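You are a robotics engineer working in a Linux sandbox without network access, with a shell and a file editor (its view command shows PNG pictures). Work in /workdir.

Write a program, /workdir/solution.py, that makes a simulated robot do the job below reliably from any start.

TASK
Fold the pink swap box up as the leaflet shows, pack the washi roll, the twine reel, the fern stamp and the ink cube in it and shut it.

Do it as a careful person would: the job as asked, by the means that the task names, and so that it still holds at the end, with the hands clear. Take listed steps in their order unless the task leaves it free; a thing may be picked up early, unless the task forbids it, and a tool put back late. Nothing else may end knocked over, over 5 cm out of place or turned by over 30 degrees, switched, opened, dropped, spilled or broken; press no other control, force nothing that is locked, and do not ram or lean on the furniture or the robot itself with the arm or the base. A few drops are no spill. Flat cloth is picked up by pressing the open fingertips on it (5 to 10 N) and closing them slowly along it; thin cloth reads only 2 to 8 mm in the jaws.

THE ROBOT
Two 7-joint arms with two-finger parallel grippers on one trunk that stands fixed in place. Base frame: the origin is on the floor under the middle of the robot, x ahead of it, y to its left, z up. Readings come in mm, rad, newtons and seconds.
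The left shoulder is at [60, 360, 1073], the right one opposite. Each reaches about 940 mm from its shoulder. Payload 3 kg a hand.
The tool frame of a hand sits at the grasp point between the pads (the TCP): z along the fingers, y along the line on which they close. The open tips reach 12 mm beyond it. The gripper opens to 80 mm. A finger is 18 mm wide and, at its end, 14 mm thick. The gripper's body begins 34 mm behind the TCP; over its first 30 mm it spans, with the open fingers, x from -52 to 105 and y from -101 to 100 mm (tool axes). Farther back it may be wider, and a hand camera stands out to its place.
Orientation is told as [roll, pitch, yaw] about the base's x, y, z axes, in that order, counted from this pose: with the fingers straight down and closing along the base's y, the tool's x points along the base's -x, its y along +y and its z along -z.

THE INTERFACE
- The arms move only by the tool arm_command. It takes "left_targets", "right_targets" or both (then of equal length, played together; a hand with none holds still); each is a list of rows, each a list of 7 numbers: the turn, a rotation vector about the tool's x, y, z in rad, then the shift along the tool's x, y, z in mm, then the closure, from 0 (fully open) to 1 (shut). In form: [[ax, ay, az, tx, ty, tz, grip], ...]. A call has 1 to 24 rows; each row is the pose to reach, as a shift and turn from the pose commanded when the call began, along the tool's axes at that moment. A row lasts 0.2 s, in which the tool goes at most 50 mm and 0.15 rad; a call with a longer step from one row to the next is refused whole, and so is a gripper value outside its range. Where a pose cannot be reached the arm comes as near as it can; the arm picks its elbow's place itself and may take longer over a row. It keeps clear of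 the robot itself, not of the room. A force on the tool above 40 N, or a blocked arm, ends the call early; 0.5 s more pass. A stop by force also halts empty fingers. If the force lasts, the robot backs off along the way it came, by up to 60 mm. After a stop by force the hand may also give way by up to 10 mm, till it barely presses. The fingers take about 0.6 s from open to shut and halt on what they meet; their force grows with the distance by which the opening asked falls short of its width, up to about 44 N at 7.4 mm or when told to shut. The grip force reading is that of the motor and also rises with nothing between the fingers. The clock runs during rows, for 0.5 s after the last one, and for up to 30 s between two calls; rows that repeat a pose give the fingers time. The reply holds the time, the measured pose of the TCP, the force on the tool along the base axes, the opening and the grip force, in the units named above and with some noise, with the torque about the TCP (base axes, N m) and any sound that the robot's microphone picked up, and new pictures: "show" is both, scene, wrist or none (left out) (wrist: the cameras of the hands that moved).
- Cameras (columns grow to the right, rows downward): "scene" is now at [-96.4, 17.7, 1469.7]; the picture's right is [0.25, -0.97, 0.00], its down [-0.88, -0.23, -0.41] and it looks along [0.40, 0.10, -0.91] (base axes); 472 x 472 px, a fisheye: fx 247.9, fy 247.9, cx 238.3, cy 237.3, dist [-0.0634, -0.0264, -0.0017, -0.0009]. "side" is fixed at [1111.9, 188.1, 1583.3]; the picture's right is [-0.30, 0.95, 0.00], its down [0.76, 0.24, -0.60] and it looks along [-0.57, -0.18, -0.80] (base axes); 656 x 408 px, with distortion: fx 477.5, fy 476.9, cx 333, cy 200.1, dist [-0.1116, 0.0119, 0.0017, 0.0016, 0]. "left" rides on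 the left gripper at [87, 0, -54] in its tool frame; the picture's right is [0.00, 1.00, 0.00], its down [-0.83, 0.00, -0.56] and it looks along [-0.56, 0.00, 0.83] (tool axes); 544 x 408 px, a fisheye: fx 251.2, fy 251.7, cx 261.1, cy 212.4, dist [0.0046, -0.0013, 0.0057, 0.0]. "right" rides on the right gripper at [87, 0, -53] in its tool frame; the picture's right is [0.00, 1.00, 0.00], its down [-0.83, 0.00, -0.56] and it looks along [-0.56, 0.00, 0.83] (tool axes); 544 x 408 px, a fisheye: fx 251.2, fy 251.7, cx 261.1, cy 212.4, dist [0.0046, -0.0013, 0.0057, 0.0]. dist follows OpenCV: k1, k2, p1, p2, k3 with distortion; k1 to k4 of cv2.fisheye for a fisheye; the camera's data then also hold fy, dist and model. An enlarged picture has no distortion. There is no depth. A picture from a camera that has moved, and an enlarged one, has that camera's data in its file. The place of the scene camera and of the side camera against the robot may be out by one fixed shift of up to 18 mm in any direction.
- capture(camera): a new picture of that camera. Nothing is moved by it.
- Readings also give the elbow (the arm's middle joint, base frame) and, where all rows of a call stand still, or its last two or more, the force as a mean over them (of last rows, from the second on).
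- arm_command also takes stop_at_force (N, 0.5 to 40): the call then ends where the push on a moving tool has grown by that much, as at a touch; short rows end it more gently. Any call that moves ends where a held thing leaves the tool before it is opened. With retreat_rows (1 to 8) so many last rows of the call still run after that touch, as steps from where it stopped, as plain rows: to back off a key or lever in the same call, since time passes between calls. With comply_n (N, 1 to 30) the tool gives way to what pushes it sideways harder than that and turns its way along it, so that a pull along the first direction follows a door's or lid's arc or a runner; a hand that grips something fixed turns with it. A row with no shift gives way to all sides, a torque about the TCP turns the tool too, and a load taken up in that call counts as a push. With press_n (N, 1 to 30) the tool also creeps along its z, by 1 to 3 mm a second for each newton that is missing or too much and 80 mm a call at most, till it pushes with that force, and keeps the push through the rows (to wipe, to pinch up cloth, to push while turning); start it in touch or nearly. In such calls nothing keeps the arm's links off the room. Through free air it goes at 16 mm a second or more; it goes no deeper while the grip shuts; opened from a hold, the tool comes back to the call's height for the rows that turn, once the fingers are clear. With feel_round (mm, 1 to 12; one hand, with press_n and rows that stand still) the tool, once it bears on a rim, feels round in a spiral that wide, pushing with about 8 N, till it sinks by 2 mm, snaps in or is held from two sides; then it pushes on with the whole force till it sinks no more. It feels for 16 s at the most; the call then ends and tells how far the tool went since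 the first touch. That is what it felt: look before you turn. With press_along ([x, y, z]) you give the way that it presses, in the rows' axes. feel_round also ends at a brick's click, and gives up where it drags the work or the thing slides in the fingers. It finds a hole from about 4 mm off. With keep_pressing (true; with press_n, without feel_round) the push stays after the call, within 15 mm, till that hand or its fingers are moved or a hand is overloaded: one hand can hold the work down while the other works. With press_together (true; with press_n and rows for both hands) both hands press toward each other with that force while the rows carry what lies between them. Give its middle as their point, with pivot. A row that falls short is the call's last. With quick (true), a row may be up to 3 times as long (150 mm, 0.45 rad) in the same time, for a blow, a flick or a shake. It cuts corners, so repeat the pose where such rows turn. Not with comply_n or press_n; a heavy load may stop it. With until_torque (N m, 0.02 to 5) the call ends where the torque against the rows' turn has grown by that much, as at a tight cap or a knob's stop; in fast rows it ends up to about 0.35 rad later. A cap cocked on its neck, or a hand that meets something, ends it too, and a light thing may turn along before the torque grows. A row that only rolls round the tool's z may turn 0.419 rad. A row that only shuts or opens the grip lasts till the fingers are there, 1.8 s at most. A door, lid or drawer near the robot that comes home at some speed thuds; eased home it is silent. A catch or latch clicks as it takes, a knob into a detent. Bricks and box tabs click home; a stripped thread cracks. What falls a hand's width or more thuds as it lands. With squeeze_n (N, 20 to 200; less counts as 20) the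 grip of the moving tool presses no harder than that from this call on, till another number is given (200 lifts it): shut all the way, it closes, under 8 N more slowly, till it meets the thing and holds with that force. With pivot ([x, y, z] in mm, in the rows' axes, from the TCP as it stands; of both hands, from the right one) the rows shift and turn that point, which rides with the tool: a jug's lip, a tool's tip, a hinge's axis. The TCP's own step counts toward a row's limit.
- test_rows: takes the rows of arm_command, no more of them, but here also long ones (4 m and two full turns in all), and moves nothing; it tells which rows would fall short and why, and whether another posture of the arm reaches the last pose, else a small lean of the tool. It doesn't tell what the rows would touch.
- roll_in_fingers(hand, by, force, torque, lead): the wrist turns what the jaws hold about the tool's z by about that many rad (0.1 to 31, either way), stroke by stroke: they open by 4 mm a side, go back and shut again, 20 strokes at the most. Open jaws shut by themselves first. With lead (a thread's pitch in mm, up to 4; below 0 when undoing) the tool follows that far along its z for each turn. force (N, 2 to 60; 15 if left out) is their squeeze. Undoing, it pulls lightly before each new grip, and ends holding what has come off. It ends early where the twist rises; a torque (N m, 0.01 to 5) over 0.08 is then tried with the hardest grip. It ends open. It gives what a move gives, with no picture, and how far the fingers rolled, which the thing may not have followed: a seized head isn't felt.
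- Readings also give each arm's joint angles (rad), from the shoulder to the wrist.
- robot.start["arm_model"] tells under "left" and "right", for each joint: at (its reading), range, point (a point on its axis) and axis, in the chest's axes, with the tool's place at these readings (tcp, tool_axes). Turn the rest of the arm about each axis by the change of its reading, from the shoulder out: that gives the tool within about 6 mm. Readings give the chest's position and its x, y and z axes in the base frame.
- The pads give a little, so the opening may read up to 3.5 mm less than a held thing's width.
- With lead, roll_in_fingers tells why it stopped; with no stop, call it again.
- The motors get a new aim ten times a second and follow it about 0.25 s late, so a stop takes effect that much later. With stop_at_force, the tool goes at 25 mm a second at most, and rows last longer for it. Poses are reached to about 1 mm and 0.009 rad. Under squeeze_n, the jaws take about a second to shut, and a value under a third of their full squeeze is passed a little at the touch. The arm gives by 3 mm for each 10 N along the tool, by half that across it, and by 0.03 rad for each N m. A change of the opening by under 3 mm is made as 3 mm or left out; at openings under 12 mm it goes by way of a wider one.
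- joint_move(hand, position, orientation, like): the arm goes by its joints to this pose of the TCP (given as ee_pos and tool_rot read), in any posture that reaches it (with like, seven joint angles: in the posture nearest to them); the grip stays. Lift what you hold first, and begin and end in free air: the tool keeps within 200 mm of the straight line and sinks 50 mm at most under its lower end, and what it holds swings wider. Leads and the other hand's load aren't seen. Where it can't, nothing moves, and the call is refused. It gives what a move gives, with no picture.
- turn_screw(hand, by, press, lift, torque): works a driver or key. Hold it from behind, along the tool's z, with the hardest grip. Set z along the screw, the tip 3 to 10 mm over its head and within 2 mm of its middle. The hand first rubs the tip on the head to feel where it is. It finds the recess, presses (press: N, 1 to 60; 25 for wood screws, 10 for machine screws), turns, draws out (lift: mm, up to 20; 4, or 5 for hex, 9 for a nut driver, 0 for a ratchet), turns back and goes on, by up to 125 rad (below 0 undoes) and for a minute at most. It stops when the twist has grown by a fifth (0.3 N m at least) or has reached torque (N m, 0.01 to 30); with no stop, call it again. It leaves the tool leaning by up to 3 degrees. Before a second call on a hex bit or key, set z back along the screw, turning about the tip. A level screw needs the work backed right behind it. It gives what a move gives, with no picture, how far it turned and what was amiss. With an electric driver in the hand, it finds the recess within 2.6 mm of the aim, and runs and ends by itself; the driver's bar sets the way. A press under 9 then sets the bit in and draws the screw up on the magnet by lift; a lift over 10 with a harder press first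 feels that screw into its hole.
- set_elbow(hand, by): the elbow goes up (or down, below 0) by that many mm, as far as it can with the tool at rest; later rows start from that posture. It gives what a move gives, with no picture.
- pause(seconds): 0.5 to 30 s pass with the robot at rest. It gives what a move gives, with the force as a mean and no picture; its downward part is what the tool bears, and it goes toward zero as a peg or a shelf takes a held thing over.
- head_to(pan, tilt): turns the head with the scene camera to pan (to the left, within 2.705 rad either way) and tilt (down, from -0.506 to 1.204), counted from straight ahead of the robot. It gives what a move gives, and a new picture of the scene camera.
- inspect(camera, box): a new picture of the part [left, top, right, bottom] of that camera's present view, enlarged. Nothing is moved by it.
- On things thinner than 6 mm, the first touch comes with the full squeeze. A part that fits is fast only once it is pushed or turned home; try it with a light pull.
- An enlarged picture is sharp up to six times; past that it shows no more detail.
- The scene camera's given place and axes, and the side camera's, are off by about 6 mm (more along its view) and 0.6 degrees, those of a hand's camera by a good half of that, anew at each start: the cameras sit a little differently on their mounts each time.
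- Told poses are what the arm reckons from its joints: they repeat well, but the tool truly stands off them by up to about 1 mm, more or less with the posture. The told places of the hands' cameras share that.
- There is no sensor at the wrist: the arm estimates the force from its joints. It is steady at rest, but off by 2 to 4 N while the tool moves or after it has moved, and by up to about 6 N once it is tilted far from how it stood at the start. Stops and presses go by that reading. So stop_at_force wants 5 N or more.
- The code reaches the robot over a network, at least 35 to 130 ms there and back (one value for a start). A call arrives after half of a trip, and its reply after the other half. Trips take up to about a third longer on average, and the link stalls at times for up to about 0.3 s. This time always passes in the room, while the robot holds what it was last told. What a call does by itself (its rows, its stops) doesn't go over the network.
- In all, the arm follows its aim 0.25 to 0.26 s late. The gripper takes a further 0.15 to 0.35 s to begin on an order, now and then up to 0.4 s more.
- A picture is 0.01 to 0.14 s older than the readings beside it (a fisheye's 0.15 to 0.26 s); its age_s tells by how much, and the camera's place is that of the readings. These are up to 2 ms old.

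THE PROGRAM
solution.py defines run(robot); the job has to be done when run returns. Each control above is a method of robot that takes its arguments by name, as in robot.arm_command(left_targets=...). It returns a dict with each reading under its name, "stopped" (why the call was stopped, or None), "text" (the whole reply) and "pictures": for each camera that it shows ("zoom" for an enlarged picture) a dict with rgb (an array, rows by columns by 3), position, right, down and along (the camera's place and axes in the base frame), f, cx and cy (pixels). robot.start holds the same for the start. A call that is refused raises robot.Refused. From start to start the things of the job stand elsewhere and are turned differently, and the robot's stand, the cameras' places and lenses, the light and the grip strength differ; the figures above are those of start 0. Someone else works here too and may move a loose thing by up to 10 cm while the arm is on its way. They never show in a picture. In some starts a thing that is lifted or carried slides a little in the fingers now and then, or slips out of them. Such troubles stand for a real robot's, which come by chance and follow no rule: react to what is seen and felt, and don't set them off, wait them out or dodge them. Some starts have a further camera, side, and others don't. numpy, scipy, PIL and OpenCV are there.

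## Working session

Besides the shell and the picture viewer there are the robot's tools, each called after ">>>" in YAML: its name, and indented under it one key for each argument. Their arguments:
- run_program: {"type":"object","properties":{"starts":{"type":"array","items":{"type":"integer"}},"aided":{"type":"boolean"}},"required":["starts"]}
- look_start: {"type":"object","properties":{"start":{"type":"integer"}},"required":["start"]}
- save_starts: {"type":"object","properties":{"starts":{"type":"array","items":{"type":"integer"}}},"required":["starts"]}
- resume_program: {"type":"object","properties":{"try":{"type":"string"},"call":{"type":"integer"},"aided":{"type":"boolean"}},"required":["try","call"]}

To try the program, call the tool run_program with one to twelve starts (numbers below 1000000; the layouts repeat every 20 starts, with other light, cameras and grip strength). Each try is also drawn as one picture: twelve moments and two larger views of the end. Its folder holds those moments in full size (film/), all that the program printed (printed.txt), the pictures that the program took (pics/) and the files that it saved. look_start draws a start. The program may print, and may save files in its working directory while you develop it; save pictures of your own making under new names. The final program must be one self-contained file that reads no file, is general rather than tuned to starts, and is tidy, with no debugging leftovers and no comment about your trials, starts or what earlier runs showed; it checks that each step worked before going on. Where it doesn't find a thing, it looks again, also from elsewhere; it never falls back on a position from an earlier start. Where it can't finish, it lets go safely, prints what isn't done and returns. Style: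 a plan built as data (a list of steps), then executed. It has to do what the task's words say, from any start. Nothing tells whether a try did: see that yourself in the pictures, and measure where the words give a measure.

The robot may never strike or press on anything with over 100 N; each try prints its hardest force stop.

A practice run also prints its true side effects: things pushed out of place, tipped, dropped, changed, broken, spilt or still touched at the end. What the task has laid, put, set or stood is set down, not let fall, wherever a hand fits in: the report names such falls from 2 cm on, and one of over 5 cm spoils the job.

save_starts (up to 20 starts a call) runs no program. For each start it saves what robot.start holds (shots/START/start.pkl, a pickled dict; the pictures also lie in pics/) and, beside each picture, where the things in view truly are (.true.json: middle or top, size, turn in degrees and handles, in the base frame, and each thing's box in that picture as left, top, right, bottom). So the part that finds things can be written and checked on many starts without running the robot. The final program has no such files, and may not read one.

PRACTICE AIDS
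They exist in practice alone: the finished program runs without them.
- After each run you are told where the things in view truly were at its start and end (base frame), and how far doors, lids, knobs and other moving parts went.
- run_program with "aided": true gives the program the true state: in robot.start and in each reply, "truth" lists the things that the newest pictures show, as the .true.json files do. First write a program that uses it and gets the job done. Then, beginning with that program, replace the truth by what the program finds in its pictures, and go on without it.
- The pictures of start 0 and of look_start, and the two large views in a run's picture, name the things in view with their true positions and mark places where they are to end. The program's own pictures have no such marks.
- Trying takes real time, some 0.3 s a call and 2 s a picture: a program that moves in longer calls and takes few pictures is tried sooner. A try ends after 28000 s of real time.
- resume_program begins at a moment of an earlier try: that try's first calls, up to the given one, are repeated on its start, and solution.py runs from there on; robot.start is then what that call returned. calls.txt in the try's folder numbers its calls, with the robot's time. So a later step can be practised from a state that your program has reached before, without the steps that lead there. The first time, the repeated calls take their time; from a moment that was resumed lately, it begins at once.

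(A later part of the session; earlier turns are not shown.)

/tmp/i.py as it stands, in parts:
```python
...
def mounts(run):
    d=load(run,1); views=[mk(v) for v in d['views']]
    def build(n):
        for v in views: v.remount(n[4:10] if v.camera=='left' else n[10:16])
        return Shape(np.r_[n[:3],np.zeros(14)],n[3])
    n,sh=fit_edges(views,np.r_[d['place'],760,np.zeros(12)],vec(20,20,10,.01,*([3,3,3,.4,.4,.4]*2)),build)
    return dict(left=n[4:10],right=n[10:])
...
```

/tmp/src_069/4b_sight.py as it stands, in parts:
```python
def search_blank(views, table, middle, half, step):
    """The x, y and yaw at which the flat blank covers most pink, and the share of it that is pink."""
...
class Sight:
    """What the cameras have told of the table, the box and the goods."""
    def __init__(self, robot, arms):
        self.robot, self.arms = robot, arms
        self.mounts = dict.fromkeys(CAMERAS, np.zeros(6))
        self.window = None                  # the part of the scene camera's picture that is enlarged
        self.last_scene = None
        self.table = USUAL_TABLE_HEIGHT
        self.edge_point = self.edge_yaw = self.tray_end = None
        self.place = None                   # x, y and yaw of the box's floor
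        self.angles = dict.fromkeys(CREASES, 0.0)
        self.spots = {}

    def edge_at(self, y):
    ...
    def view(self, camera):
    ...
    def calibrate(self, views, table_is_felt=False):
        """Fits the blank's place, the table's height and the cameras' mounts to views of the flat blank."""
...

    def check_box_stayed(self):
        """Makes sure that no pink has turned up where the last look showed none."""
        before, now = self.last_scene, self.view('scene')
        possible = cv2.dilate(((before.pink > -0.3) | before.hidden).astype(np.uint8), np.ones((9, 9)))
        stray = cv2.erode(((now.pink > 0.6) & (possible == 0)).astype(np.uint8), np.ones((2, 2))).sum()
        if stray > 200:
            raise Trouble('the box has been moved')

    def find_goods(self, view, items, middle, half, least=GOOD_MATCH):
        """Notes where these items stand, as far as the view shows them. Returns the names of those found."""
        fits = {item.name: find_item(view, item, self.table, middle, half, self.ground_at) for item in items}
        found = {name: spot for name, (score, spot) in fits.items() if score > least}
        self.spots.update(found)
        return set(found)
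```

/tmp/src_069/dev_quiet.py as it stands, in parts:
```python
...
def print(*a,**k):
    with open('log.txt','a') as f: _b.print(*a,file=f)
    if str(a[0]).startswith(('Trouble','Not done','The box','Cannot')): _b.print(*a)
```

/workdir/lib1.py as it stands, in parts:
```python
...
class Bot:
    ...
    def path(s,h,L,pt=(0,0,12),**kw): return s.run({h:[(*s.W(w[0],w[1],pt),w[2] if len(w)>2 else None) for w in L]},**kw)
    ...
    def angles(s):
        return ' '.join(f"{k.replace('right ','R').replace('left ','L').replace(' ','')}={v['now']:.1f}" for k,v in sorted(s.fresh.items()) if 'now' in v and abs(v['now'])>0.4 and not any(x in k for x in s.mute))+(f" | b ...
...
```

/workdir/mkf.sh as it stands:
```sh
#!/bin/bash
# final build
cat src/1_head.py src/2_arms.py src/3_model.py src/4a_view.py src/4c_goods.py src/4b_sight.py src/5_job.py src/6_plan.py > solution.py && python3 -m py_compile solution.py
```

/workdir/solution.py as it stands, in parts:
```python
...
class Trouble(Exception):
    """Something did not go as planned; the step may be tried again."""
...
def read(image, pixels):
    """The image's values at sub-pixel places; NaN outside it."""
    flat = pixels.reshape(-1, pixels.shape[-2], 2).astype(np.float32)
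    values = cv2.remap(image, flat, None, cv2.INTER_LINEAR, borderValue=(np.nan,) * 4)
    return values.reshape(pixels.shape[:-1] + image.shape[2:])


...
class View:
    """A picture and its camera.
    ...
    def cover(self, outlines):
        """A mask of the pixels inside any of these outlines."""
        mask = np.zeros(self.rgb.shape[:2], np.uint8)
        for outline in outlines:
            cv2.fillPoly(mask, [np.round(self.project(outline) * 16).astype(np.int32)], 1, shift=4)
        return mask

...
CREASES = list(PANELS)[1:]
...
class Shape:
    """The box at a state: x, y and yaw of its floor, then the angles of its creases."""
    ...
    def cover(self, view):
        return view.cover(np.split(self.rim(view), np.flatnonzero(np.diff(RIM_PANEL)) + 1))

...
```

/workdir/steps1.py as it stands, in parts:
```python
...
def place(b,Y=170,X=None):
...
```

View /workdir/my/z1007b.png

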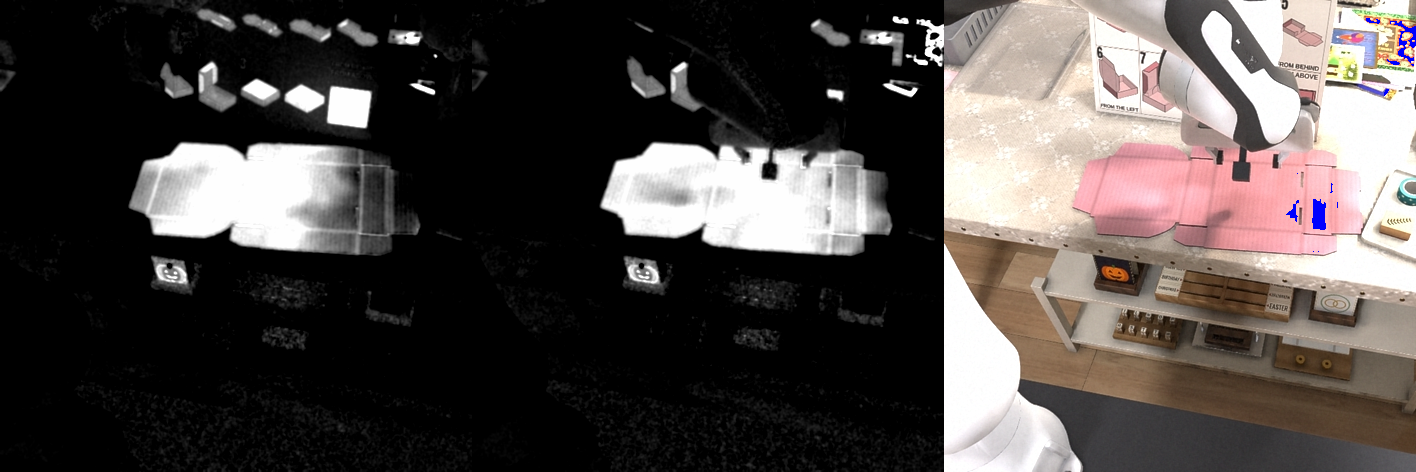

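```bash
cd /workdir; cat src/6_plan.py; sed -n 260,760p src/5_job.py
```

```text
# ---------------------------------------------------------------------------------------------- the plan

@dataclass(frozen=True)
class Step:
    """A piece of the work: it is tried until the look that follows it shows that it is done."""
    name: str
    act: Callable
    arguments: tuple = ()
    goal: dict = field(default_factory=dict)        # crease: its lowest, usual and highest angle when done
    check: Callable = lambda job, *arguments: True  # what else has to hold
    also_moves: tuple = ()                          # further creases that the step may bend
    needs: Optional['Step'] = None                  # what is seen to before each try
    tries: int = 3
    then_look: bool = True

    def is_done(self, job):
        return (all(low <= job.angle[crease] <= high for crease, (low, _, high) in self.goal.items())
                and self.check(job, *self.arguments))


SIDES = ('far side', 'near side')
FAR_EARS, NEAR_EARS = ('far front ear', 'far back ear'), ('near front ear', 'near back ear')
FRONT_EARS, BACK_EARS = zip(FAR_EARS, NEAR_EARS)
WINGS = ('far wing', 'near wing')
LID = ('back wall', 'lid')
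UPRIGHT, TURNED_IN = (74, 85, 120), (40, 55, 110)


def blank_at(station, slack=1.0):
    return Step('slide the blank into place', drag_blank, (station,), check=partial(Job.stands_at, slack=slack),
                tries=7)


def box_at(station, slack=1.0):
    return Step('slide the box into place', move_box, (station,), check=partial(Job.stands_at, slack=slack),
                also_moves=LID)


EARS_IN_REACH = Step('bring the back ears within reach', drag_blank, ('ears',), check=Job.within_reach, tries=5)
STRIP_OVER_EDGE = Step("bring the front over the table's edge", drag_blank, ('blank',), check=Job.overhangs, tries=7)

PLAN = [
    Step('find the blank and the table', survey, check=Job.knows_table, then_look=False),
    Step('find the goods', find_tray, check=Job.knows_goods, tries=2),
    Step('fold the far side up', fold_flap, ('far side',), {'far side': UPRIGHT},
         also_moves=FAR_EARS, needs=blank_at('blank')),
    Step('fold the near side up', fold_flap, ('near side',), {'near side': UPRIGHT},
         also_moves=NEAR_EARS, needs=blank_at('blank', 3)),
    Step('fold the front ears in', fold_ears, ('front',), dict.fromkeys(FRONT_EARS, UPRIGHT),
         also_moves=SIDES, needs=blank_at('blank', 4)),
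    Step('fold the back ears in', fold_ears, ('back',), dict.fromkeys(BACK_EARS, UPRIGHT),
         also_moves=SIDES, needs=EARS_IN_REACH),
    Step('square the sides', square_sides, (), dict.fromkeys(SIDES, (78, 85, 100)), needs=EARS_IN_REACH),
    Step('raise the front wall', raise_front_wall, (), {'front wall': (30, 49, 100), 'wall top': (-10, 42, 120)},
         check=Job.strip_is_creased, also_moves=('inner wall',), needs=STRIP_OVER_EDGE),
    Step('roll the front wall over', lock_front_wall, (), {'front wall': (78, 89, 105)}, also_moves=SIDES, tries=4),
    Step('press its tabs home', seat_front_wall, check=Job.tabs_are_home),
    Step('raise the back wall', raise_back_wall, check=Job.back_is_creased, also_moves=LID, needs=box_at('lid')),
    Step('fold the far wing in', fold_flap, ('far wing',), {'far wing': TURNED_IN},
         also_moves=LID, needs=box_at('lid')),
    Step('fold the tuck in', fold_flap, ('tuck',), {'tuck': (76, 96, 135)}, also_moves=LID, needs=box_at('lid', 1.5)),
    Step('fold the near wing in', fold_flap, ('near wing',), {'near wing': TURNED_IN},
         also_moves=('tuck',) + LID, needs=box_at('wing', 1.5)),
    *(Step(f'pack the {item.name}', pack, (item,), check=Job.holds, needs=box_at('goods', 1.5), tries=6)
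      for item in ITEMS),
    box_at('shutting'),
    Step('press the front wall level again', seat_front_wall, check=Job.tabs_are_home),
    Step('bring the lid over, wings inside', guide_wings_in, (),
         {'back wall': (78, 90, 100), 'lid': (50, 61, 100), **dict.fromkeys(WINGS, (72, 87, 135))}),
    Step('shut the lid, tuck inside', shut_lid, (), {'lid': (86, 91, 100), 'back wall': (84, 90, 96)}),
]


def carry_out(job, step):
    """Tries a step until it is done. Returns whether it is."""
    for attempt in range(step.tries):
        if step.is_done(job) or step.needs and not carry_out(job, step.needs):
            break
        job.attempt = attempt
        try:
            step.act(job, *step.arguments)
        except Trouble as trouble:
            print(f'Trouble in "{step.name}": {trouble}')
            job.let_go()
        if step.then_look:
            job.look((*step.goal, *step.also_moves), {crease: usual for crease, (_, usual, _) in step.goal.items()})
    return step.is_done(job)


def run(robot):
    job, remaining = Job(robot), list(PLAN)
    try:
        while remaining and carry_out(job, remaining[0]):
            remaining.pop(0)
    except (Trouble, robot.Refused) as trouble:
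        print(f'Cannot go on: {trouble}')
        job.let_go()
    if remaining:
        print('Not done: ' + '; '.join(step.name for step in remaining))
    else:
        print('The box is folded, packed and shut.')
    offset = axes @ corner
    offset -= offset @ along * along
    return vec(*hinge) + reach * (outward * cos(angle) + UP * sin(angle)) + normal * CARD / 2 - offset


class Flap(NamedTuple):
    """A flat flap that one hand folds over with its shut fingers while the other pins the card."""
    hand: str
    hinge: tuple                            # the point of the crease where the fingers work
    outward: tuple
    width: float
    attitudes: tuple                        # of the hand, at the start and with the flap laid over
    fold_to: float                          # past its goal, since card springs back
    seconds: float
    holder: tuple                           # point, attitude and opening of the other hand
    rock: float = 0.0                       # tilt over the table's edge that lifts it; 0 where it overhangs


LID_HOLDER = ((-23, 193, 7), (42, -22.3, -20.1), 76)
FLAPS = {
    'far side': Flap('left', (FLOOR_X, 62), (1, 0), SIDE_WIDTH, ((0, 25, 0), (0, 25, 0)), 156, 12,
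                     ((-25, -56, 6), (90, 0, -20), 76), rock=10),
    'near side': Flap('right', (-FLOOR_X, -56), (-1, 0), SIDE_WIDTH, ((180, -30, 0), (180, -30, 0)), 156, 12,
                      ((30, 37, 5), (-180, 18, 0), 68)),
    'far wing': Flap('left', (LID_X, 235), (1, 0), WING_WIDTH, ((-14, 25, 10), (-14, 25, 10)), 112, 0.5,
                     LID_HOLDER, rock=10),
    'tuck': Flap('left', (43, 268), (0, 1), TUCK_WIDTH, ((-100, 0, 23), (-100, 0, 23)), 172, 12,
                 LID_HOLDER, rock=13),
    'near wing': Flap('right', (-LID_X, 184), (-1, 0), WING_WIDTH, ((153, -28, -8), (152, -44, -8)), 117, 0.5,
                      ((16, 195, 6), (-158, 22.3, 9), 76)),
}


def fold_flap(job, name):
    """Gets the fingers under a flap, folds it past its goal and holds it there for a while."""
    flap, arms = FLAPS[name], job.arms
    hand, holder = flap.hand, OTHER[flap.hand]
    hinge, outward, start = (*flap.hinge, CARD / 2), vec(*flap.outward, 0), attitude(*flap.attitudes[0])

    def on_flap(angle):
        first, last = np.array(flap.attitudes)
        axes = attitude(*first + (last - first) * np.interp(angle, (60, 150), (0, 1)))
        reach = flap.width * np.interp(angle, (0, 60, 130), (0.86, 0.79, 0.74))
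        return job.pose(against(hinge, flap.outward, angle, reach, axes), axes)

    under = against(hinge, flap.outward, 0, flap.width - 5, start)
    lowest = abs(start[2, :2]) @ (FINGER_WIDTH / 2, FINGER_THICKNESS)
    under[2] = lowest + 1.5 if flap.rock else under[2] - 16
    outside = under + 17 * outward
    point, lean, width = flap.holder
    aside = (*outside[:2], CRUISE), start   # where the hand waits, clear of the other arm
    if hand == 'right':
        aside = (outside[0] - 20, -130, 90), attitude(flap.attitudes[0][0], -10, 0)
    job.fly(hand, *aside, width=0)
    job.press(holder, point, attitude(*lean), 10 if flap.rock else 22, width, keep=not flap.rock)
    job.go(hand, outside + 45 * UP, start)
    job.go(hand, outside, start, step=20)
    if flap.rock:
        level, y = arms.aim[holder], arms.aim[holder].position[1]
        tilt = turn(*turn(z=job.sight.edge_yaw) @ (0, -flap.rock, 0))
        arms.go(holder, level.turned(tilt, vec(job.sight.edge_at(y), y, job.sight.table)), swing=2.3, dwell=2)
    job.go(hand, under, start, step=10)
    if flap.rock:
        arms.go(holder, level, swing=1.7, dwell=2)
        arms.bear(holder, 22)
    top = flap.fold_to + 6 * job.attempt
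    arms.go(hand, *map(on_flap, span(30 if flap.rock else 0, top, 10)), step=6, dwell=2)
    arms.pause(flap.seconds + 5 * job.attempt)
    arms.go(hand, *map(on_flap, span(top, 0.35 * top, 20)), step=15)
    job.go(hand, outside + 45 * UP, start, step=20)
    job.go(hand, *aside)


def fold_ears(job, end):
    """Swings the two ears of one end inward with the inside of an open finger."""
    sy, hand = (-1, 'right') if end == 'front' else (1, 'left')
    width, axes = 40, attitude(-90 * sy)

    def on_ear(sx, angle):
        reach = np.interp(angle, (0, 60, 90, 90.1, 150), (43, 39, 43, 30, 32))
        x, y = vec(80, EAR_Y) + reach * vec(-sin(angle), cos(angle)) + CARD / 2 * vec(cos(angle), sin(angle))
        pad = x - (FINGER_THICKNESS if angle > 90 else 0)
        return vec(sx * (pad - width / 2), sy * (y + FINGER_WIDTH / 2), 6)

    job.pin_end(OTHER[hand], 20)
    for side, sx in (('far', 1), ('near', -1)):
        if job.angle[f'{side} {end} ear'] > 76:
            continue
        start = on_ear(sx, min(job.angle[f'{side} {end} ear'], 0)) + (sx * 14, 0, 0)
        job.fly(hand, start + 60 * UP, axes, width=width, height=66)
        job.go(hand, start, axes, step=25)
        angles = (*span(0, 120, 15), 130, 140 + 4 * job.attempt)
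        job.arms.go(hand, *(job.pose(on_ear(sx, a), axes) for a in angles), step=8, dwell=1)
        job.arms.pause(6 + 5 * job.attempt)
        job.arms.go(hand, *(job.pose(on_ear(sx, a), axes) for a in (130, 110, 95, 80)))
        job.rise(hand, 66)


def square_sides(job):
    """Nudges the sides upright again after their ears have pulled them outward."""
    width, axes = 50, attitude(-90)
    job.pin_end('right', 15)
    for sx in (-1, 1):
        away, home = sx * (98 - width / 2), sx * (FLOOR_X + 0.4 - job.attempt * 2 - width / 2)
        job.fly('left', (away, 45, 22), axes, width=width, height=66)
        job.go('left', (home, 45, 22), axes, step=6, dwell=2)
        job.go('left', (away - sx * 8, 45, 22), axes, step=6)


def on_strip(roll, reach, wall=90.0):
    """The y and z of a point on the outside of the inner wall, and its normal, while it is rolled over."""
    lean = wall - 90
    top = vec(-FLOOR_Y - 43 * cos(wall), CARD / 2 + 43 * sin(wall))
    normal = vec(-cos(lean + roll), sin(lean + roll))
    point = (top + WALL_TOP * vec(sin(lean + roll / 2), cos(lean + roll / 2))
             + reach * vec(sin(lean + roll), cos(lean + roll)))
    return point + normal * CARD / 2, normal


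def raise_front_wall(job):
    """Lifts the front strip from beyond the table's edge, stands it up and creases its top inward."""
    axes, corner, arms = attitude(90, 0, -25), (-7, 0, 11), job.arms
    flat = job.angle['front wall'] < 20
    x = -job.strip_depth() - 22 if flat else -35

    def lifting(angle):
        edge = vec(-FLOOR_Y - 90 * cos(angle), CARD / 2 + 90 * sin(angle)) + 12 * vec(sin(25), -cos(25))
        return job.pose((np.interp(angle, (40, 75), (x, -35)), *edge), axes, corner)

    def rolling(roll, reach, wall=90):
        return job.pose((-35, *on_strip(roll, reach, wall)[0]), axes, corner)

    arms.swing_elbow('right', -0.35)        # keeps the forearm out of line with the leaning hand
    job.fly('right', (x, -186, 60), axes, corner, width=0)
    job.press('left', (20, 44, 6), attitude(-90, 0, 22), 20, 60)
    if flat:
        job.go('right', (x, -184, -15), axes, corner, step=25)
        job.go('right', (x, -167, -15), axes, corner, step=10)
    arms.go('right', *map(lifting, span(0 if flat else 20, 60, 10)), rolling(0, 36, 75), rolling(0, 36), step=8)
    arms.go('right', *(rolling(r, np.interp(r, (30, 60, 90), (38, 34, 28))) for r in span(15, 90, 15)), step=6)
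    arms.pause(5)
    arms.go('right', rolling(60, 34), job.pose((-35, -80, 85), axes, corner),
            job.pose((-35, -130, 100), axes, corner), step=10)


CURLED = {'front wall': 52, 'wall top': 54, 'inner wall': 60}       # the strip, rolled once and let go
LOCKED = {'front wall': 89, 'wall top': 87, 'inner wall': 92}
CLOSED_UP = 10.8                            # the rolled wall is thinner than this when its tabs are over the slots


def lock_front_wall(job):
    """Rolls the inner wall down between the jaws and pushes its tabs into their slots."""
    arms, outside = job.arms, -FLOOR_Y - CARD / 2

    def rolling(roll, outer, lean, reach=28, wall=90):
        """The inner finger leads the strip; the outer one stands at y = outer."""
        point, normal = on_strip(roll, reach, wall)
        closing = vec(cos(lean), -sin(lean))
        if normal @ closing < 0:
            point = point - 12 * closing
        width = (point[0] - outer) / cos(lean)
        return job.pose((0, *point), attitude(180, 0, lean), (0, -width / 2, 12), width)

    stages = [(50, -175, -20, 30, 40), (55, -145, -20, 30, 60), (65, -120, -20, 30, 80), (75, -104, -20, 30, 88),
              (85, -84, -20), (90, outside, -20), (105, outside, -18), (120, outside, -15),
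              (135, outside, -10, 31), (150, outside, -5, 34)]
    poses = [rolling(*stage) for stage in stages]
    if job.angle['wall top'] + job.angle['inner wall'] > 75:        # curled so far that the outer finger goes first
        poses[:6] = [job.pose((0, y, 20), attitude(180, 0, -30), (0, FULL_OPENING / 2, 12), FULL_OPENING)
                     for y in (-135, outside)]
    job.fly('right', (0, -160, 100), attitude(180, 0, -20), width=poses[0].width)
    job.pin_end('left', 15)
    arms.go('right', poses[0], step=10)
    for pair in zip(poses[::2], poses[1::2]):
        arms.go('right', *pair, step=4, swing=2.9, dwell=2)
    job.angle.update(CURLED)
    for width, z in ((21, 20), (18, 20.5), (15, 21), (12, 22), (8, 22)):
        job.go('right', (0, outside + max(width, 9) / 2, z), attitude(180), width=width, step=2, dwell=3)
    if push_tabs_in(job):
        job.angle.update(LOCKED)
    arms.jaws('right', 40)
    job.rise('right', 70)
    job.go('right', (-20, -170, 100), attitude(150))


def push_tabs_in(job):
    """Works the gripped wall up and down until it closes up over its slots. Returns whether it has."""
    arms, clicks = job.arms, job.arms.clicks
    for _ in range(4):
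        for z in (24, 26, 27):
            if arms.opening('right') > CLOSED_UP:
                job.go('right', (0, FRONT_MIDDLE, z), attitude(180), step=2, dwell=3)
        for z in span(19, 1, 2):
            job.go('right', (0, FRONT_MIDDLE, z), attitude(180), step=2, dwell=2)
            if arms.clicks >= clicks + 2 or arms.force('right')[2] > 28:
                break
        if arms.opening('right') < CLOSED_UP:
            arms.go('right', arms.measured('right'), step=3)
            return True
        job.go('right', (0, FRONT_MIDDLE, 21), attitude(180), step=3, dwell=2)
    return False


def seat_front_wall(job):
    """Presses on the top of the rolled wall until it is level and both tabs have clicked home."""
    arms, y, axes = job.arms, FRONT_MIDDLE + 8, attitude(180, 0, 9)     # tilted to bear on the inner edge
    job.fly('right', (0, y, RIM + 20), axes, width=0)
    job.before_touching()
    job.go('right', (0, y, RIM + 4), axes, step=10, dwell=1)
    for z in span(RIM - 3, RIM - 19, 2):
        job.go('right', (0, y, z), axes, step=2, dwell=2)
        if arms.measured('right').tip[2] < job.sight.table + RIM - 6:
            raise Trouble('the fingers slid off the front wall')
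        if arms.force('right')[2] > (23 if arms.clicks >= 2 else 31):
            job.seated = True
            job.angle.update(LOCKED)
            break
    job.go('right', (0, y, RIM + 20), axes, step=10, dwell=1)


def behind_lid(job, back, lid, reach, x=0.0, by=TIP):
    """The left hand's pose for pushing on the outside of the lid, with back wall and lid at these angles."""
    axes = attitude(-90, 0, np.interp(back, (0, 45), (25, 40)))
    hinge = (x, FLOOR_Y + WALL * cos(back), CARD / 2 + WALL * sin(back))
    return job.pose(against(hinge, (0, 1), back + lid, reach, axes), axes, by)


def raise_back_wall(job):
    """Stands the back wall up by the lid, then lays the lid back so that its flaps can be folded."""
    arms, start = job.arms, attitude(-90, 0, 25)
    job.fly('left', (0, 330, 60), start, width=0)
    grip_front_wall(job)
    level = arms.aim['right']
    toe = job.pose((0, -FLOOR_Y - 1, 0), start, by=(0, 0, 0)).position
    arms.go('right', level.turned(turn(*turn(z=job.sight.place[2]) @ (8, 0, 0)), toe), swing=1.7, dwell=1)
    job.go('left', (0, 330, 7), start)
    job.go('left', (0, 299, 7), start, step=10)
    arms.go('right', level, swing=1.7, dwell=1)
    rising = [behind_lid(job, a, 0, np.interp(a, (0, 20, 50), (167, 165, 130))) for a in (5, *span(10, 90, 10))]
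    rising += [behind_lid(job, 90, a, 130) for a in (10, 18, 25)]
    arms.go('left', *rising, step=14, dwell=2)
    arms.pause(4)
    arms.go('left', *rising[:3:-1], behind_lid(job, 32, 0, 130), job.pose((0, 330, 130), attitude(-90, 0, 40)), step=20)

    def inside(angle):
        point = (0, FLOOR_Y + 150 * cos(angle) - 12 * sin(angle), 6 + 150 * sin(angle))
        return job.pose(point, attitude(-90, 0, np.interp(angle, (0, 50), (10, 0))))

    job.go('left', (0, 310, 225), attitude(-90, 0, 6))
    job.go('left', (0, 150, 225), attitude(-90))
    arms.go('left', *map(inside, (62, 50, 40, 30, 20, 10, 0)), step=14, dwell=2)
    arms.go('left', *map(inside, (10, 20, 30, 40)), step=20)
    free_front_wall(job)


GRIP_HEIGHT = 10                            # of the fingertips over an item's foot; just clears the tray's rim
HOVER = 62


def grasp_yaw(job, item):
    """The yaw of the hand, and the play of its jaws, that keep the fingers clearest of the other goods and walls."""
    sight, spot = job.sight, job.sight.spots[item.name]

    def clearance(yaw, play):
        inner = (item.width + play) / 2
        points = spot.foot[:2] + np.array([(x, side * y) for x in (-9, 0, 9) for side in (-1, 1)
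                                           for y in (inner, inner + FINGER_THICKNESS)]) @ turn(z=yaw)[:2, :2].T
        local = abs(sight.in_box_frame(points) - (0, 1))
        gaps = [np.maximum((71 - local).min(axis=1), (local - 83).max(axis=1)).min()]
        for other in ITEMS:
            if other is not item:
                there = sight.spots[other.name]
                gaps.append(distance_to(other, there.yaw, points - there.foot[:2]).min())
        return min(*gaps, play / 2)

    period = item.period or 15
    yaws = wrap(spot.yaw, 90, period) + np.arange(-90, 91, 15)
    options = [(yaw, play) for yaw in yaws if abs(wrap(yaw - spot.yaw, 0, period)) < 1 and 0 <= yaw <= 180
               for play in (16, 10, 6)]
    return max(options, key=lambda option: clearance(*option) - abs(option[0] - 90) / 100)


def hover_over(job, item):
    """Brings the open right hand over an item, and looks until the item is seen right below it."""
    sight = job.sight
    for _ in range(4):
        foot, (yaw, _) = sight.spots[item.name].foot, grasp_yaw(job, item)
        above = Pose(vec(*foot[:2], sight.table + HOVER + TIP[2]), attitude(yaw), FULL_OPENING)
        job.arms.fly('right', above, max(job.arms.aim['right'].tip[2], above.tip[2]))
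        view = sight.view('right')
        if not sight.find_goods(view, [item], foot, 0) and not sight.find_goods(view, [item], foot, 128):
            search_for(job, [item])
        elif np.linalg.norm(sight.spots[item.name].foot - foot) < 8:
            return
    raise Trouble(f'the {item.name} does not stay in its place')


def set_down(job, item, pose, play):
    """Lowers the held item to a pose and lets go of it there."""
    arms = job.arms
    arms.go('right', pose._replace(position=vec(*pose.position[:2], arms.aim['right'].position[2])), step=30, dwell=1)
    arms.settle('right')
    job.before_touching()
    arms.go('right', pose.raised(-6), stop_at_force=6)
    if arms.measured('right').position[2] > pose.position[2] + 14:
        raise Trouble(f'the {item.name} met something on its way down')
    arms.carrying = False
    arms.jaws('right', item.width + play)
    arms.go('right', pose.raised(HOVER - GRIP_HEIGHT), step=15, squeeze_n=200)


def pack(job, item):
    """Takes an item from where it stands and sets it down in its corner of the box."""
    arms, sight = job.arms, job.sight
    hover_over(job, item)
    if job.holds(item):
        return
    spot, (yaw, play) = sight.spots[item.name], grasp_yaw(job, item)
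    hold = Pose(spot.foot + (GRIP_HEIGHT + TIP[2]) * UP, attitude(yaw))
    arms.go('right', hold.raised(item.height)._replace(width=item.width + play), dwell=3)
    if not arms.go('right', hold, stop_at_force=8):
        raise Trouble(f'the fingers met something beside the {item.name}')
    arms.jaws('right', 0, squeeze_n=20)
    if abs(arms.opening('right') - item.width + 0.5) > 4:
        raise Trouble(f'the {item.name} is not in the jaws')
    slot_yaw = wrap(item.slot_yaw, yaw if item.period else 100, 180)
    goal = job.pose((*item.slot, CARD + GRIP_HEIGHT), attitude(slot_yaw))
    arms.carrying = True
    try:
        arms.go('right', hold.raised(RIM + 8), step=20)
        set_down(job, item, goal, 6)
    except Trouble as trouble:
        if 'left the tool' in str(trouble):
            sight.spots[item.name] = spot._replace(foot=vec(*arms.measured('right').position[:2], spot.foot[2]))
            arms.carrying = False
            job.let_go()
            job.untouched = False
            search_for(job, [item])
        else:
            job.untouched = False
            job.rise('right', RIM + 20)
            set_down(job, item, hold, play)
        raise
    arms.jaws('right', FULL_OPENING)
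    if not sight.find_goods(sight.view('right'), [item], goal.position, 0, least=0.45):
        search_for(job, [item])


def on_lid(lid, reach, off):
    """The y and z of a point reach from the lid's crease and off its outside, with the back wall up."""
    return vec(FLOOR_Y - reach * sin(lid) + off * cos(lid), CARD / 2 + WALL + reach * cos(lid) + off * sin(lid))


RIDGE_X = 19.0                              # where a left finger leads the lid, so that the other meets the far wing


def push_lid_over(job):
    """Pushes the lid up and over from behind with one left finger while the right hand pins the front wall."""
    one_finger, x = (0, -(FULL_OPENING + FINGER_THICKNESS) / 2, 12), RIDGE_X - FINGER_THICKNESS / 2
    back, lid, low = job.angle['back wall'], job.angle['lid'], attitude(-90, 0, 25)
    end = FLOOR_Y + WALL * cos(back) + LID_LENGTH * cos(back + lid)
    lying = back + lid < 35
    if lying:
        job.fly('left', (x, end + 40, 60), low, one_finger, FULL_OPENING)
    job.press('right', (0, FRONT_MIDDLE - 1, RIM), attitude(90, 0, -30), 15, 56, by=(8, 0, 12))
    if lying:
        job.go('left', (x, end + 40, 7), low, one_finger)
        job.go('left', (x, end + 6, 7), low, one_finger, step=10)
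    way = [(a, 0, np.interp(a, (5, 50), (139, 130))) for a in (5, *span(10, 90, 10))]
    way += [(90, 10, 130), (90, 20, 132), (90, 30, 134), (90, 38, 136)]
    job.arms.go('left', *(behind_lid(job, *w, x, one_finger) for w in way if w[0] + w[1] > back + lid - 30),
                step=12, dwell=2)


def guide_wings_in(job):
    """Brings the lid over, squeezes both wings inward and lowers them between the sides."""
    arms, near = job.arms, attitude(33, -30, -10)

    def astride(lid, width, roll=30, lean=5):
        """One left finger holds the lid's ridge down; the other crosses the far wing's front edge."""
        point = on_lid(lid, LID_LENGTH, 0) + (-1, 1.6)
        return job.pose((RIDGE_X, *point), attitude(-93, roll, lean), (0, -width / 2, 12), width)

    def beside(lid, out):
        """The right fingers stand outside the near wing."""
        corner = (*np.sign(near[0, :2]) * (FINGER_WIDTH / 2, FINGER_THICKNESS), 12)
        return job.pose((-out, *on_lid(lid, 122, -17)), near, corner, 0)

    def release(lid):
        arms.move({'left': [astride(lid, 74, 27)], 'right': [beside(lid, 92)]}, step=5, dwell=2)
        job.go('right', (-120, -130, CRUISE), attitude(50, -10, -10))

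    def give_up(lid, reason):
        """Lets the lid rise along its arc, so that it does not kick the box away."""
        release(lid)
        arms.go('left', *(astride(a, 74, np.interp(a, (20, 40), (0, 27)), np.interp(a, (0, 40), (30, 5)))
                          for a in span(lid, -10, 5)), step=6)
        job.go('left', (40, 170, 240), attitude(-90, 0, 20), width=FULL_OPENING)
        job.go('left', (40, 270, 200), attitude(-90))
        raise Trouble(reason)

    push_lid_over(job)
    arms.go('left', astride(41, 80, 0, 38), astride(41, 80, 0, 15), astride(41, 80, 24), step=6, dwell=1)
    job.rise('right', 62)
    job.go('right', (0, -120, 70), attitude(90, 0, -30))
    job.go('right', (-110, -110, 110), attitude(52, -20, -15), width=0)
    arms.go('right', beside(41, 115), dwell=1)
    arms.settle('right')
    arms.go('right', beside(41, 92), dwell=2)
    slack = arms.force('left') - arms.force('right')
    for width, roll, out in ((70, 27, 79), (55.5, 30, 65)):
        arms.move({'left': [astride(41, width, roll)], 'right': [beside(41, out)]}, step=3, dwell=3)
    if job.attempt == 0 and (arms.force('left') - arms.force('right') - slack)[0] < 3:
        give_up(41, 'the box slipped out from between the fingers')
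    free = arms.force('left')[2]
    for angles in ((44, 47), (50, 53), (56, 59, 62)):
        arms.move({'left': [astride(a, 55.5) for a in angles], 'right': [beside(a, 65) for a in angles]},
                  step=4, dwell=2)
        if arms.force('left')[2] > free + 9:
            give_up(angles[-1], 'the wings have caught on the sides')
    release(62)
    job.rise('left')


def shut_lid(job):
    """Lowers the lid with the left hand while the right one leads the tuck in behind the front wall."""
    arms, guide, corner = job.arms, attitude(90, 0, -38), (-FINGER_WIDTH / 2, 0, 12)

    def cupping(lid):
        """One finger stands behind the back wall, the other lies on the lid."""
        behind = vec(FLOOR_Y + CARD / 2 + 0.5, 33)
        points = np.array([on_lid(lid, reach, CARD / 2) for reach in span(30, 100, 0.1)])
        y, z = behind - points[np.argmin(abs(np.linalg.norm(points - behind, axis=1) - FULL_OPENING))]
        return job.pose((0, *behind), attitude(0, 0, np.degrees(np.arctan2(-z, y))),
                        (0, FULL_OPENING / 2, 12), FULL_OPENING)

    def leading(lid):
        reach, slope = np.interp(lid, (68, 80), (18, 8)), 90 + lid + 98
        point = on_lid(lid, LID_LENGTH, 0) + reach * vec(cos(slope), sin(slope))
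        return job.pose((0, *point + CARD / 2 * vec(sin(slope), -cos(slope))), guide, corner)

    now = job.angle['lid']
    first = cupping(now - 4)
    behind = turn(z=job.sight.place[2]) @ (0, 12, 0)
    if now < 80:
        job.fly('right', (0, -115, 70), guide, corner, width=0)
    arms.fly('left', first._replace(position=first.position + 2 * behind + 50 * UP), job.sight.table + CRUISE)
    job.before_touching()
    arms.go('left', first._replace(position=first.position + behind), first, step=8)
    if now < 80:
        now = max(now, 68)
        arms.go('left', cupping(now), step=5, dwell=1)
        job.go('right', (0, -100, 66), guide, corner)
        arms.go('right', leading(now), step=4, dwell=2)
        angles = span(now, 81, 3)[1:]
        arms.move({'left': [cupping(a) for a in angles], 'right': [leading(a) for a in angles]}, step=2, dwell=2)
        arms.go('right', job.pose((0, -100, 75), guide, corner), job.pose((0, -150, 110), guide, corner))
    for lid in (85, 90, 94):
        arms.go('left', cupping(lid), step=3, dwell=2)
        if arms.force('left')[2] > 18:
            break
    last = arms.aim['left']
    arms.go('left', last._replace(position=last.position + behind / 2 + 8 * UP), step=5)
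```

```bash
cd /workdir; python3 - <<'E'
p='src/4b_sight.py'
s=open(p).read()
old=s[s.index("    def check_box_stayed(self):"):s.index("    def find_goods(self")]
new='''    def check_box_stayed(self):
        """Makes sure that no pink has turned up beside the box, unless a full look has answered that doubt."""
        if np.allclose(self.place, self.doubted_place, atol=4):
            return
        before, now = self.last_scene, self.view('scene')
        box = Shape(np.r_[self.place, list(self.angles.values())], self.table).cover(now)
        known = cv2.dilate(box | (before.pink > -0.3) | before.hidden, np.ones((9, 9)))
        beside = cv2.dilate(box, np.ones((81, 81))) > known
        if cv2.erode((beside & (now.pink > 0.6)).astype(np.uint8), np.ones((2, 2))).sum() > 200:
            self.doubted_place = self.place.copy()
            raise Trouble('the box seems to have been moved')

'''
s=s.replace(old,new)
s=s.replace("""        self.angles = dict.fromkeys(CREASES, 0.0)
        self.spots = {}
""","""        self.doubted_place = np.full(3, np.nan)
        self.angles = dict.fromkeys(CREASES, 0.0)
        self.spots = {}
""")
open(p,'w').write(s)
E
./mkf.sh; cat > /tmp/st.py <<'E'
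import sys,json,glob,numpy as np,cv2
sys.path.insert(0,'/workdir')
import solution as S
from PIL import Image
def load(p):
    d=json.load(open(p+'.json')); d['rgb']=np.array(Image.open(p+'.png').convert('RGB')); return d
R='runs/069_start1007/pics/'
s=S.Sight(None,None)
v=S.View(load(R+'001_scene'),'scene',np.zeros(6))
s.place,_=S.search_blank([v],750,(650,0),700,5)
views=[S.View(load(R+n),n.split('_')[1],np.zeros(6)) for n in '003_right 005_left 009_left 012_left 014_right 018_right 021_right'.split()]
views.append(S.View(load(R+'022_zoom'),'scene',np.zeros(6)))
s.calibrate(views); print(s.place,s.table)
for shift in (0,4,8,12,20,40,70):
  for ax in (0,1):
    pic=load(R+'027_zoom'); pic['rgb']=np.roll(pic['rgb'],shift,axis=ax)
    s.view=lambda c: S.View(pic,'scene',s.mounts['scene'])
    s.doubted_place=np.full(3,np.nan)
    try: s.check_box_stayed(); r='stayed'
    except S.Trouble as t:
        r=str(t); s.check_box_stayed()
    print(shift,ax,r)
E
python3 /tmp/st.py
```

```text
[542.93378854 126.71763885   5.98611418] 764.0601586920453
0 0 stayed
0 1 stayed
4 0 stayed
4 1 stayed
8 0 stayed
8 1 stayed
12 0 the box seems to have been moved
12 1 stayed
20 0 the box seems to have been moved
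20 1 stayed
40 0 the box seems to have been moved
40 1 the box seems to have been moved
70 0 the box seems to have been moved
70 1 the box seems to have been moved
```

>>> run_program:
  starts: [1007,1010,1011,1012,1013,1014,1015,1016,1017,1018,1019]

```text
start 1007: the program ran to its end; ended at 1121 s after 670 calls; force stops 1, the hardest at 40 N; side effects: none; picture: runs/070_start1007/film.png
truly, at the start (base frame, mm): pink swap box middle [541.0, 128.0, 761.0], turned 6.0 degrees; washi roll middle [585.0, -123.0, 774.0], turned -105.0 degrees; pink swap box inside top [541.0, 130.0, 763.0], turned 6.0 degrees; twine reel middle [564.0, -200.0, 779.0], turned -105.0 degrees; fern stamp middle [508.0, -102.0, 775.0], turned -101.0 degrees; ink cube middle [487.0, -179.0, 774.0], turned -110.0 degrees; box leaflet middle [757.0, 256.0, 883.0], turned -91.0 degrees; cream goods tray middle [536.0, -151.0, 766.0], turned -105.0 degrees; pink swap box right side middle [636.0, 138.0, 761.0], turned to 0.0 degrees (shut 90.0, open 0.0); pink swap box right back ear middle [626.0, 237.0, 761.0], turned to 0.0 degrees (shut 90.0, open 0.0); journal cover middle [782.0, -235.0, 799.0], turned to -0.0 degrees (shut 0.0, open 192.0); pink swap box back wall middle [531.0, 228.0, 761.0], turned to -0.0 degrees (shut 90.0, open 0.0); pink swap box right front ear middle [647.0, 36.0, 761.0], turned to -0.0 degrees (shut 90.0, open 0.0); brown junk journal middle [788.0, -242.0, 779.0], turned -102.0 degrees; pink swap box right lid wing middle [606.0, 335.0, 761.0], turned to 0.0 degrees (shut 90.0, open 0.0); pink swap box front wall middle [551.0, 28.0, 761.0], turned to -0.0 degrees (shut 90.0, open 0.0)
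truly, at the end (base frame, mm): pink swap box middle [523.0, 139.0, 761.0], turned -4.0 degrees; washi roll middle [497.0, 177.0, 773.0], turned -44.0 degrees; pink swap box inside top [523.0, 140.0, 763.0], turned -4.0 degrees; twine reel middle [556.0, 175.0, 778.0], turned -174.0 degrees; fern stamp middle [550.0, 111.0, 774.0], turned 177.0 degrees; ink cube middle [489.0, 116.0, 773.0], turned 176.0 degrees; pink swap box wall top middle [518.0, 63.0, 804.0], turned to 90.7 degrees (shut 90.0, open 0.0); pink swap box front wall middle [517.0, 59.0, 783.0], turned to 89.3 degrees (shut 90.0, open 0.0); pink swap box inner wall middle [518.0, 67.0, 783.0], turned to 88.4 degrees (shut 90.0, open 0.0); pink swap box right front ear middle [565.0, 60.0, 783.0], turned to 89.5 degrees (shut 90.0, open 0.0); pink swap box left front ear middle [471.0, 66.0, 783.0], turned to 89.5 degrees (shut 90.0, open 0.0); pink swap box lid flap middle [518.0, 74.0, 782.0], turned to 102.8 degrees (shut 90.0, open 0.0); cream goods tray middle [536.0, -151.0, 766.0], turned -105.0 degrees; pink swap box lid middle [523.0, 143.0, 801.0], turned to 91.9 degrees (shut 90.0, open 0.0); pink swap box back wall middle [528.0, 217.0, 783.0], turned to 90.6 degrees (shut 90.0, open 0.0); pink swap box left back ear middle [478.0, 217.0, 783.0], turned to 90.0 degrees (shut 90.0, open 0.0)
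truly, parts that move: pink swap box right side turns from 90 (shut) to 0 (open) degrees: 0 at the start, 0 to 139.3 on the way, 89.3 at the end; pink swap box right back ear turns from 90 (shut) to 0 (open) degrees: 0 at the start, -10.2 to 151.9 on the way, 90 at the end; journal cover turns from 0 (shut) to 192 (open) degrees: -0 at the start, -0 to -0 on the way, -0 at the end; pink swap box back wall turns from 90 (shut) to 0 (open) degrees: -0 at the start, -1.1 to 90.6 on the way, 90.6 at the end; pink swap box right front ear turns from 90 (shut) to 0 (open) degrees: -0 at the start, -10.3 to 151.1 on the way, 89.5 at the end; pink swap box right lid wing turns from 90 (shut) to 0 (open) degrees: 0 at the start, 0 to 103 on the way, 87.4 at the end; pink swap box front wall turns from 90 (shut) to 0 (open) degrees: -0 at the start, -0 to 90.6 on the way, 89.3 at the end; pink swap box inner wall turns from 90 (shut) to 0 (open) degrees: 0 at the start, 0 to 106.3 on the way, 88.4 at the end
Trouble in "roll the front wall over": stopped in row 4 (left hand): the force on the tool passed its limit at 40 N (the readings are from after the stop); the commanded pose is now the measured one
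Trouble in "pack the washi roll": stopped in row 3 (right hand): the held thing left the tool; the commanded pose is now the measured one
The box is folded, packed and shut.

start 1010: the program ran to its end; ended at 1058 s after 630 calls; force stops 0; side effects: none; picture: runs/070_start1010/film.png
truly, at the start (base frame, mm): pink swap box middle [712.0, 87.0, 761.0], turned 12.0 degrees; washi roll middle [663.0, -209.0, 774.0], turned -5.0 degrees; pink swap box inside top [712.0, 89.0, 763.0], turned 12.0 degrees; twine reel middle [742.0, -216.0, 779.0], turned -5.0 degrees; fern stamp middle [656.0, -289.0, 775.0], turned -1.0 degrees; ink cube middle [736.0, -295.0, 774.0], turned -10.0 degrees; pink swap box left side middle [619.0, 68.0, 761.0], turned to 0.0 degrees (shut 90.0, open 0.0); pink swap box left back ear middle [599.0, 166.0, 761.0], turned to 0.0 degrees (shut 90.0, open 0.0); pink swap box back wall middle [692.0, 186.0, 761.0], turned to -0.0 degrees (shut 90.0, open 0.0); pink swap box left front ear middle [639.0, -33.0, 761.0], turned to -0.0 degrees (shut 90.0, open 0.0); cream goods tray middle [699.0, -252.0, 766.0], turned -5.0 degrees; pink swap box left lid wing middle [588.0, 265.0, 761.0], turned to 0.0 degrees (shut 90.0, open 0.0); pink swap box front wall middle [733.0, -11.0, 761.0], turned to -0.0 degrees (shut 90.0, open 0.0); pink swap box lid middle [673.0, 280.0, 761.0], turned to 0.0 degrees (shut 90.0, open 0.0); pink swap box wall top middle [738.0, -36.0, 761.0], turned to 0.0 degrees (shut 90.0, open 0.0); pink swap box right side middle [806.0, 107.0, 761.0], turned to 0.0 degrees (shut 90.0, open 0.0)
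truly, at the end (base frame, mm): pink swap box middle [635.0, 141.0, 761.0], turned -4.0 degrees; washi roll middle [609.0, 179.0, 773.0], turned 55.0 degrees; pink swap box inside top [635.0, 142.0, 763.0], turned -4.0 degrees; twine reel middle [667.0, 176.0, 778.0], turned -75.0 degrees; fern stamp middle [661.0, 112.0, 774.0], turned -4.0 degrees; ink cube middle [604.0, 119.0, 773.0], turned -95.0 degrees; pink swap box wall top middle [629.0, 65.0, 805.0], turned to 89.9 degrees (shut 90.0, open 0.0); pink swap box front wall middle [629.0, 61.0, 783.0], turned to 89.3 degrees (shut 90.0, open 0.0); pink swap box inner wall middle [630.0, 69.0, 783.0], turned to 89.2 degrees (shut 90.0, open 0.0); pink swap box left front ear middle [582.0, 68.0, 783.0], turned to 89.5 degrees (shut 90.0, open 0.0); pink swap box right front ear middle [676.0, 61.0, 783.0], turned to 89.5 degrees (shut 90.0, open 0.0); pink swap box lid flap middle [630.0, 76.0, 782.0], turned to 102.2 degrees (shut 90.0, open 0.0); pink swap box lid middle [636.0, 145.0, 802.0], turned to 91.6 degrees (shut 90.0, open 0.0); pink swap box back wall middle [641.0, 219.0, 783.0], turned to 90.6 degrees (shut 90.0, open 0.0); pink swap box left back ear middle [591.0, 220.0, 783.0], turned to 90.0 degrees (shut 90.0, open 0.0); pink swap box right back ear middle [691.0, 212.0, 783.0], turned to 90.0 degrees (shut 90.0, open 0.0)
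truly, parts that move: pink swap box left side turns from 90 (shut) to 0 (open) degrees: 0 at the start, 0 to 139.8 on the way, 89.3 at the end; pink swap box left back ear turns from 90 (shut) to 0 (open) degrees: 0 at the start, -11.3 to 153.5 on the way, 90 at the end; pink swap box back wall turns from 90 (shut) to 0 (open) degrees: -0 at the start, -1.1 to 90.6 on the way, 90.6 at the end; pink swap box left front ear turns from 90 (shut) to 0 (open) degrees: -0 at the start, -11.3 to 150.6 on the way, 89.5 at the end; pink swap box left lid wing turns from 90 (shut) to 0 (open) degrees: 0 at the start, 0 to 105.7 on the way, 87.4 at the end; pink swap box front wall turns from 90 (shut) to 0 (open) degrees: -0 at the start, -0 to 91 on the way, 89.3 at the end; pink swap box lid turns from 90 (shut) to 0 (open) degrees: 0 at the start, -0.4 to 91.6 on the way, 91.6 at the end; pink swap box wall top turns from 90 (shut) to 0 (open) degrees: 0 at the start, 0 to 98.2 on the way, 89.9 at the end
The box is folded, packed and shut.

start 1011: the program ran to its end; ended at 1181 s after 695 calls; force stops 0; side effects: none; picture: runs/070_start1011/film.png
truly, at the start (base frame, mm): pink swap box middle [555.0, 222.0, 761.0], turned -7.0 degrees; washi roll middle [569.0, -139.0, 774.0], turned -112.0 degrees; pink swap box inside top [555.0, 223.0, 763.0], turned -7.0 degrees; twine reel middle [538.0, -213.0, 779.0], turned -112.0 degrees; fern stamp middle [495.0, -108.0, 775.0], turned -108.0 degrees; ink cube middle [464.0, -182.0, 774.0], turned -117.0 degrees; box leaflet middle [755.0, 238.0, 883.0], turned -90.0 degrees; cream goods tray middle [517.0, -161.0, 766.0], turned -112.0 degrees; pink swap box right side middle [649.0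, 210.0, 761.0], turned to 0.0 degrees (shut 90.0, open 0.0); journal cover middle [782.0, -185.0, 799.0], turned to -0.0 degrees (shut 0.0, open 192.0); pink swap box right front ear middle [636.0, 108.0, 761.0], turned to -0.0 degrees (shut 90.0, open 0.0); pink swap box front wall middle [542.0, 122.0, 761.0], turned to -0.0 degrees (shut 90.0, open 0.0); pink swap box right back ear middle [662.0, 309.0, 761.0], turned to 0.0 degrees (shut 90.0, open 0.0); pink swap box back wall middle [567.0, 322.0, 761.0], turned to -0.0 degrees (shut 90.0, open 0.0); pink swap box wall top middle [539.0, 97.0, 761.0], turned to 0.0 degrees (shut 90.0, open 0.0); brown junk journal middle [788.0, -192.0, 779.0], turned -102.0 degrees
truly, at the end (base frame, mm): pink swap box middle [524.0, 139.0, 761.0], turned -4.0 degrees; washi roll middle [497.0, 177.0, 773.0], turned -52.0 degrees; pink swap box inside top [525.0, 141.0, 763.0], turned -4.0 degrees; twine reel middle [559.0, 174.0, 778.0], turned 177.0 degrees; fern stamp middle [552.0, 111.0, 774.0], turned 176.0 degrees; ink cube middle [493.0, 119.0, 773.0], turned 175.0 degrees; pink swap box wall top middle [519.0, 63.0, 805.0], turned to 90.2 degrees (shut 90.0, open 0.0); pink swap box front wall middle [519.0, 60.0, 783.0], turned to 89.3 degrees (shut 90.0, open 0.0); pink swap box inner wall middle [519.0, 67.0, 783.0], turned to 88.8 degrees (shut 90.0, open 0.0); pink swap box right front ear middle [566.0, 60.0, 783.0], turned to 89.5 degrees (shut 90.0, open 0.0); pink swap box left front ear middle [472.0, 67.0, 783.0], turned to 89.5 degrees (shut 90.0, open 0.0); pink swap box lid flap middle [519.0, 73.0, 782.0], turned to 96.4 degrees (shut 90.0, open 0.0); cream goods tray middle [516.0, -160.0, 766.0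], turned -112.0 degrees; pink swap box back wall middle [530.0, 218.0, 783.0], turned to 90.6 degrees (shut 90.0, open 0.0); pink swap box lid middle [525.0, 144.0, 802.0], turned to 91.5 degrees (shut 90.0, open 0.0); pink swap box left back ear middle [480.0, 218.0, 783.0], turned to 90.0 degrees (shut 90.0, open 0.0)
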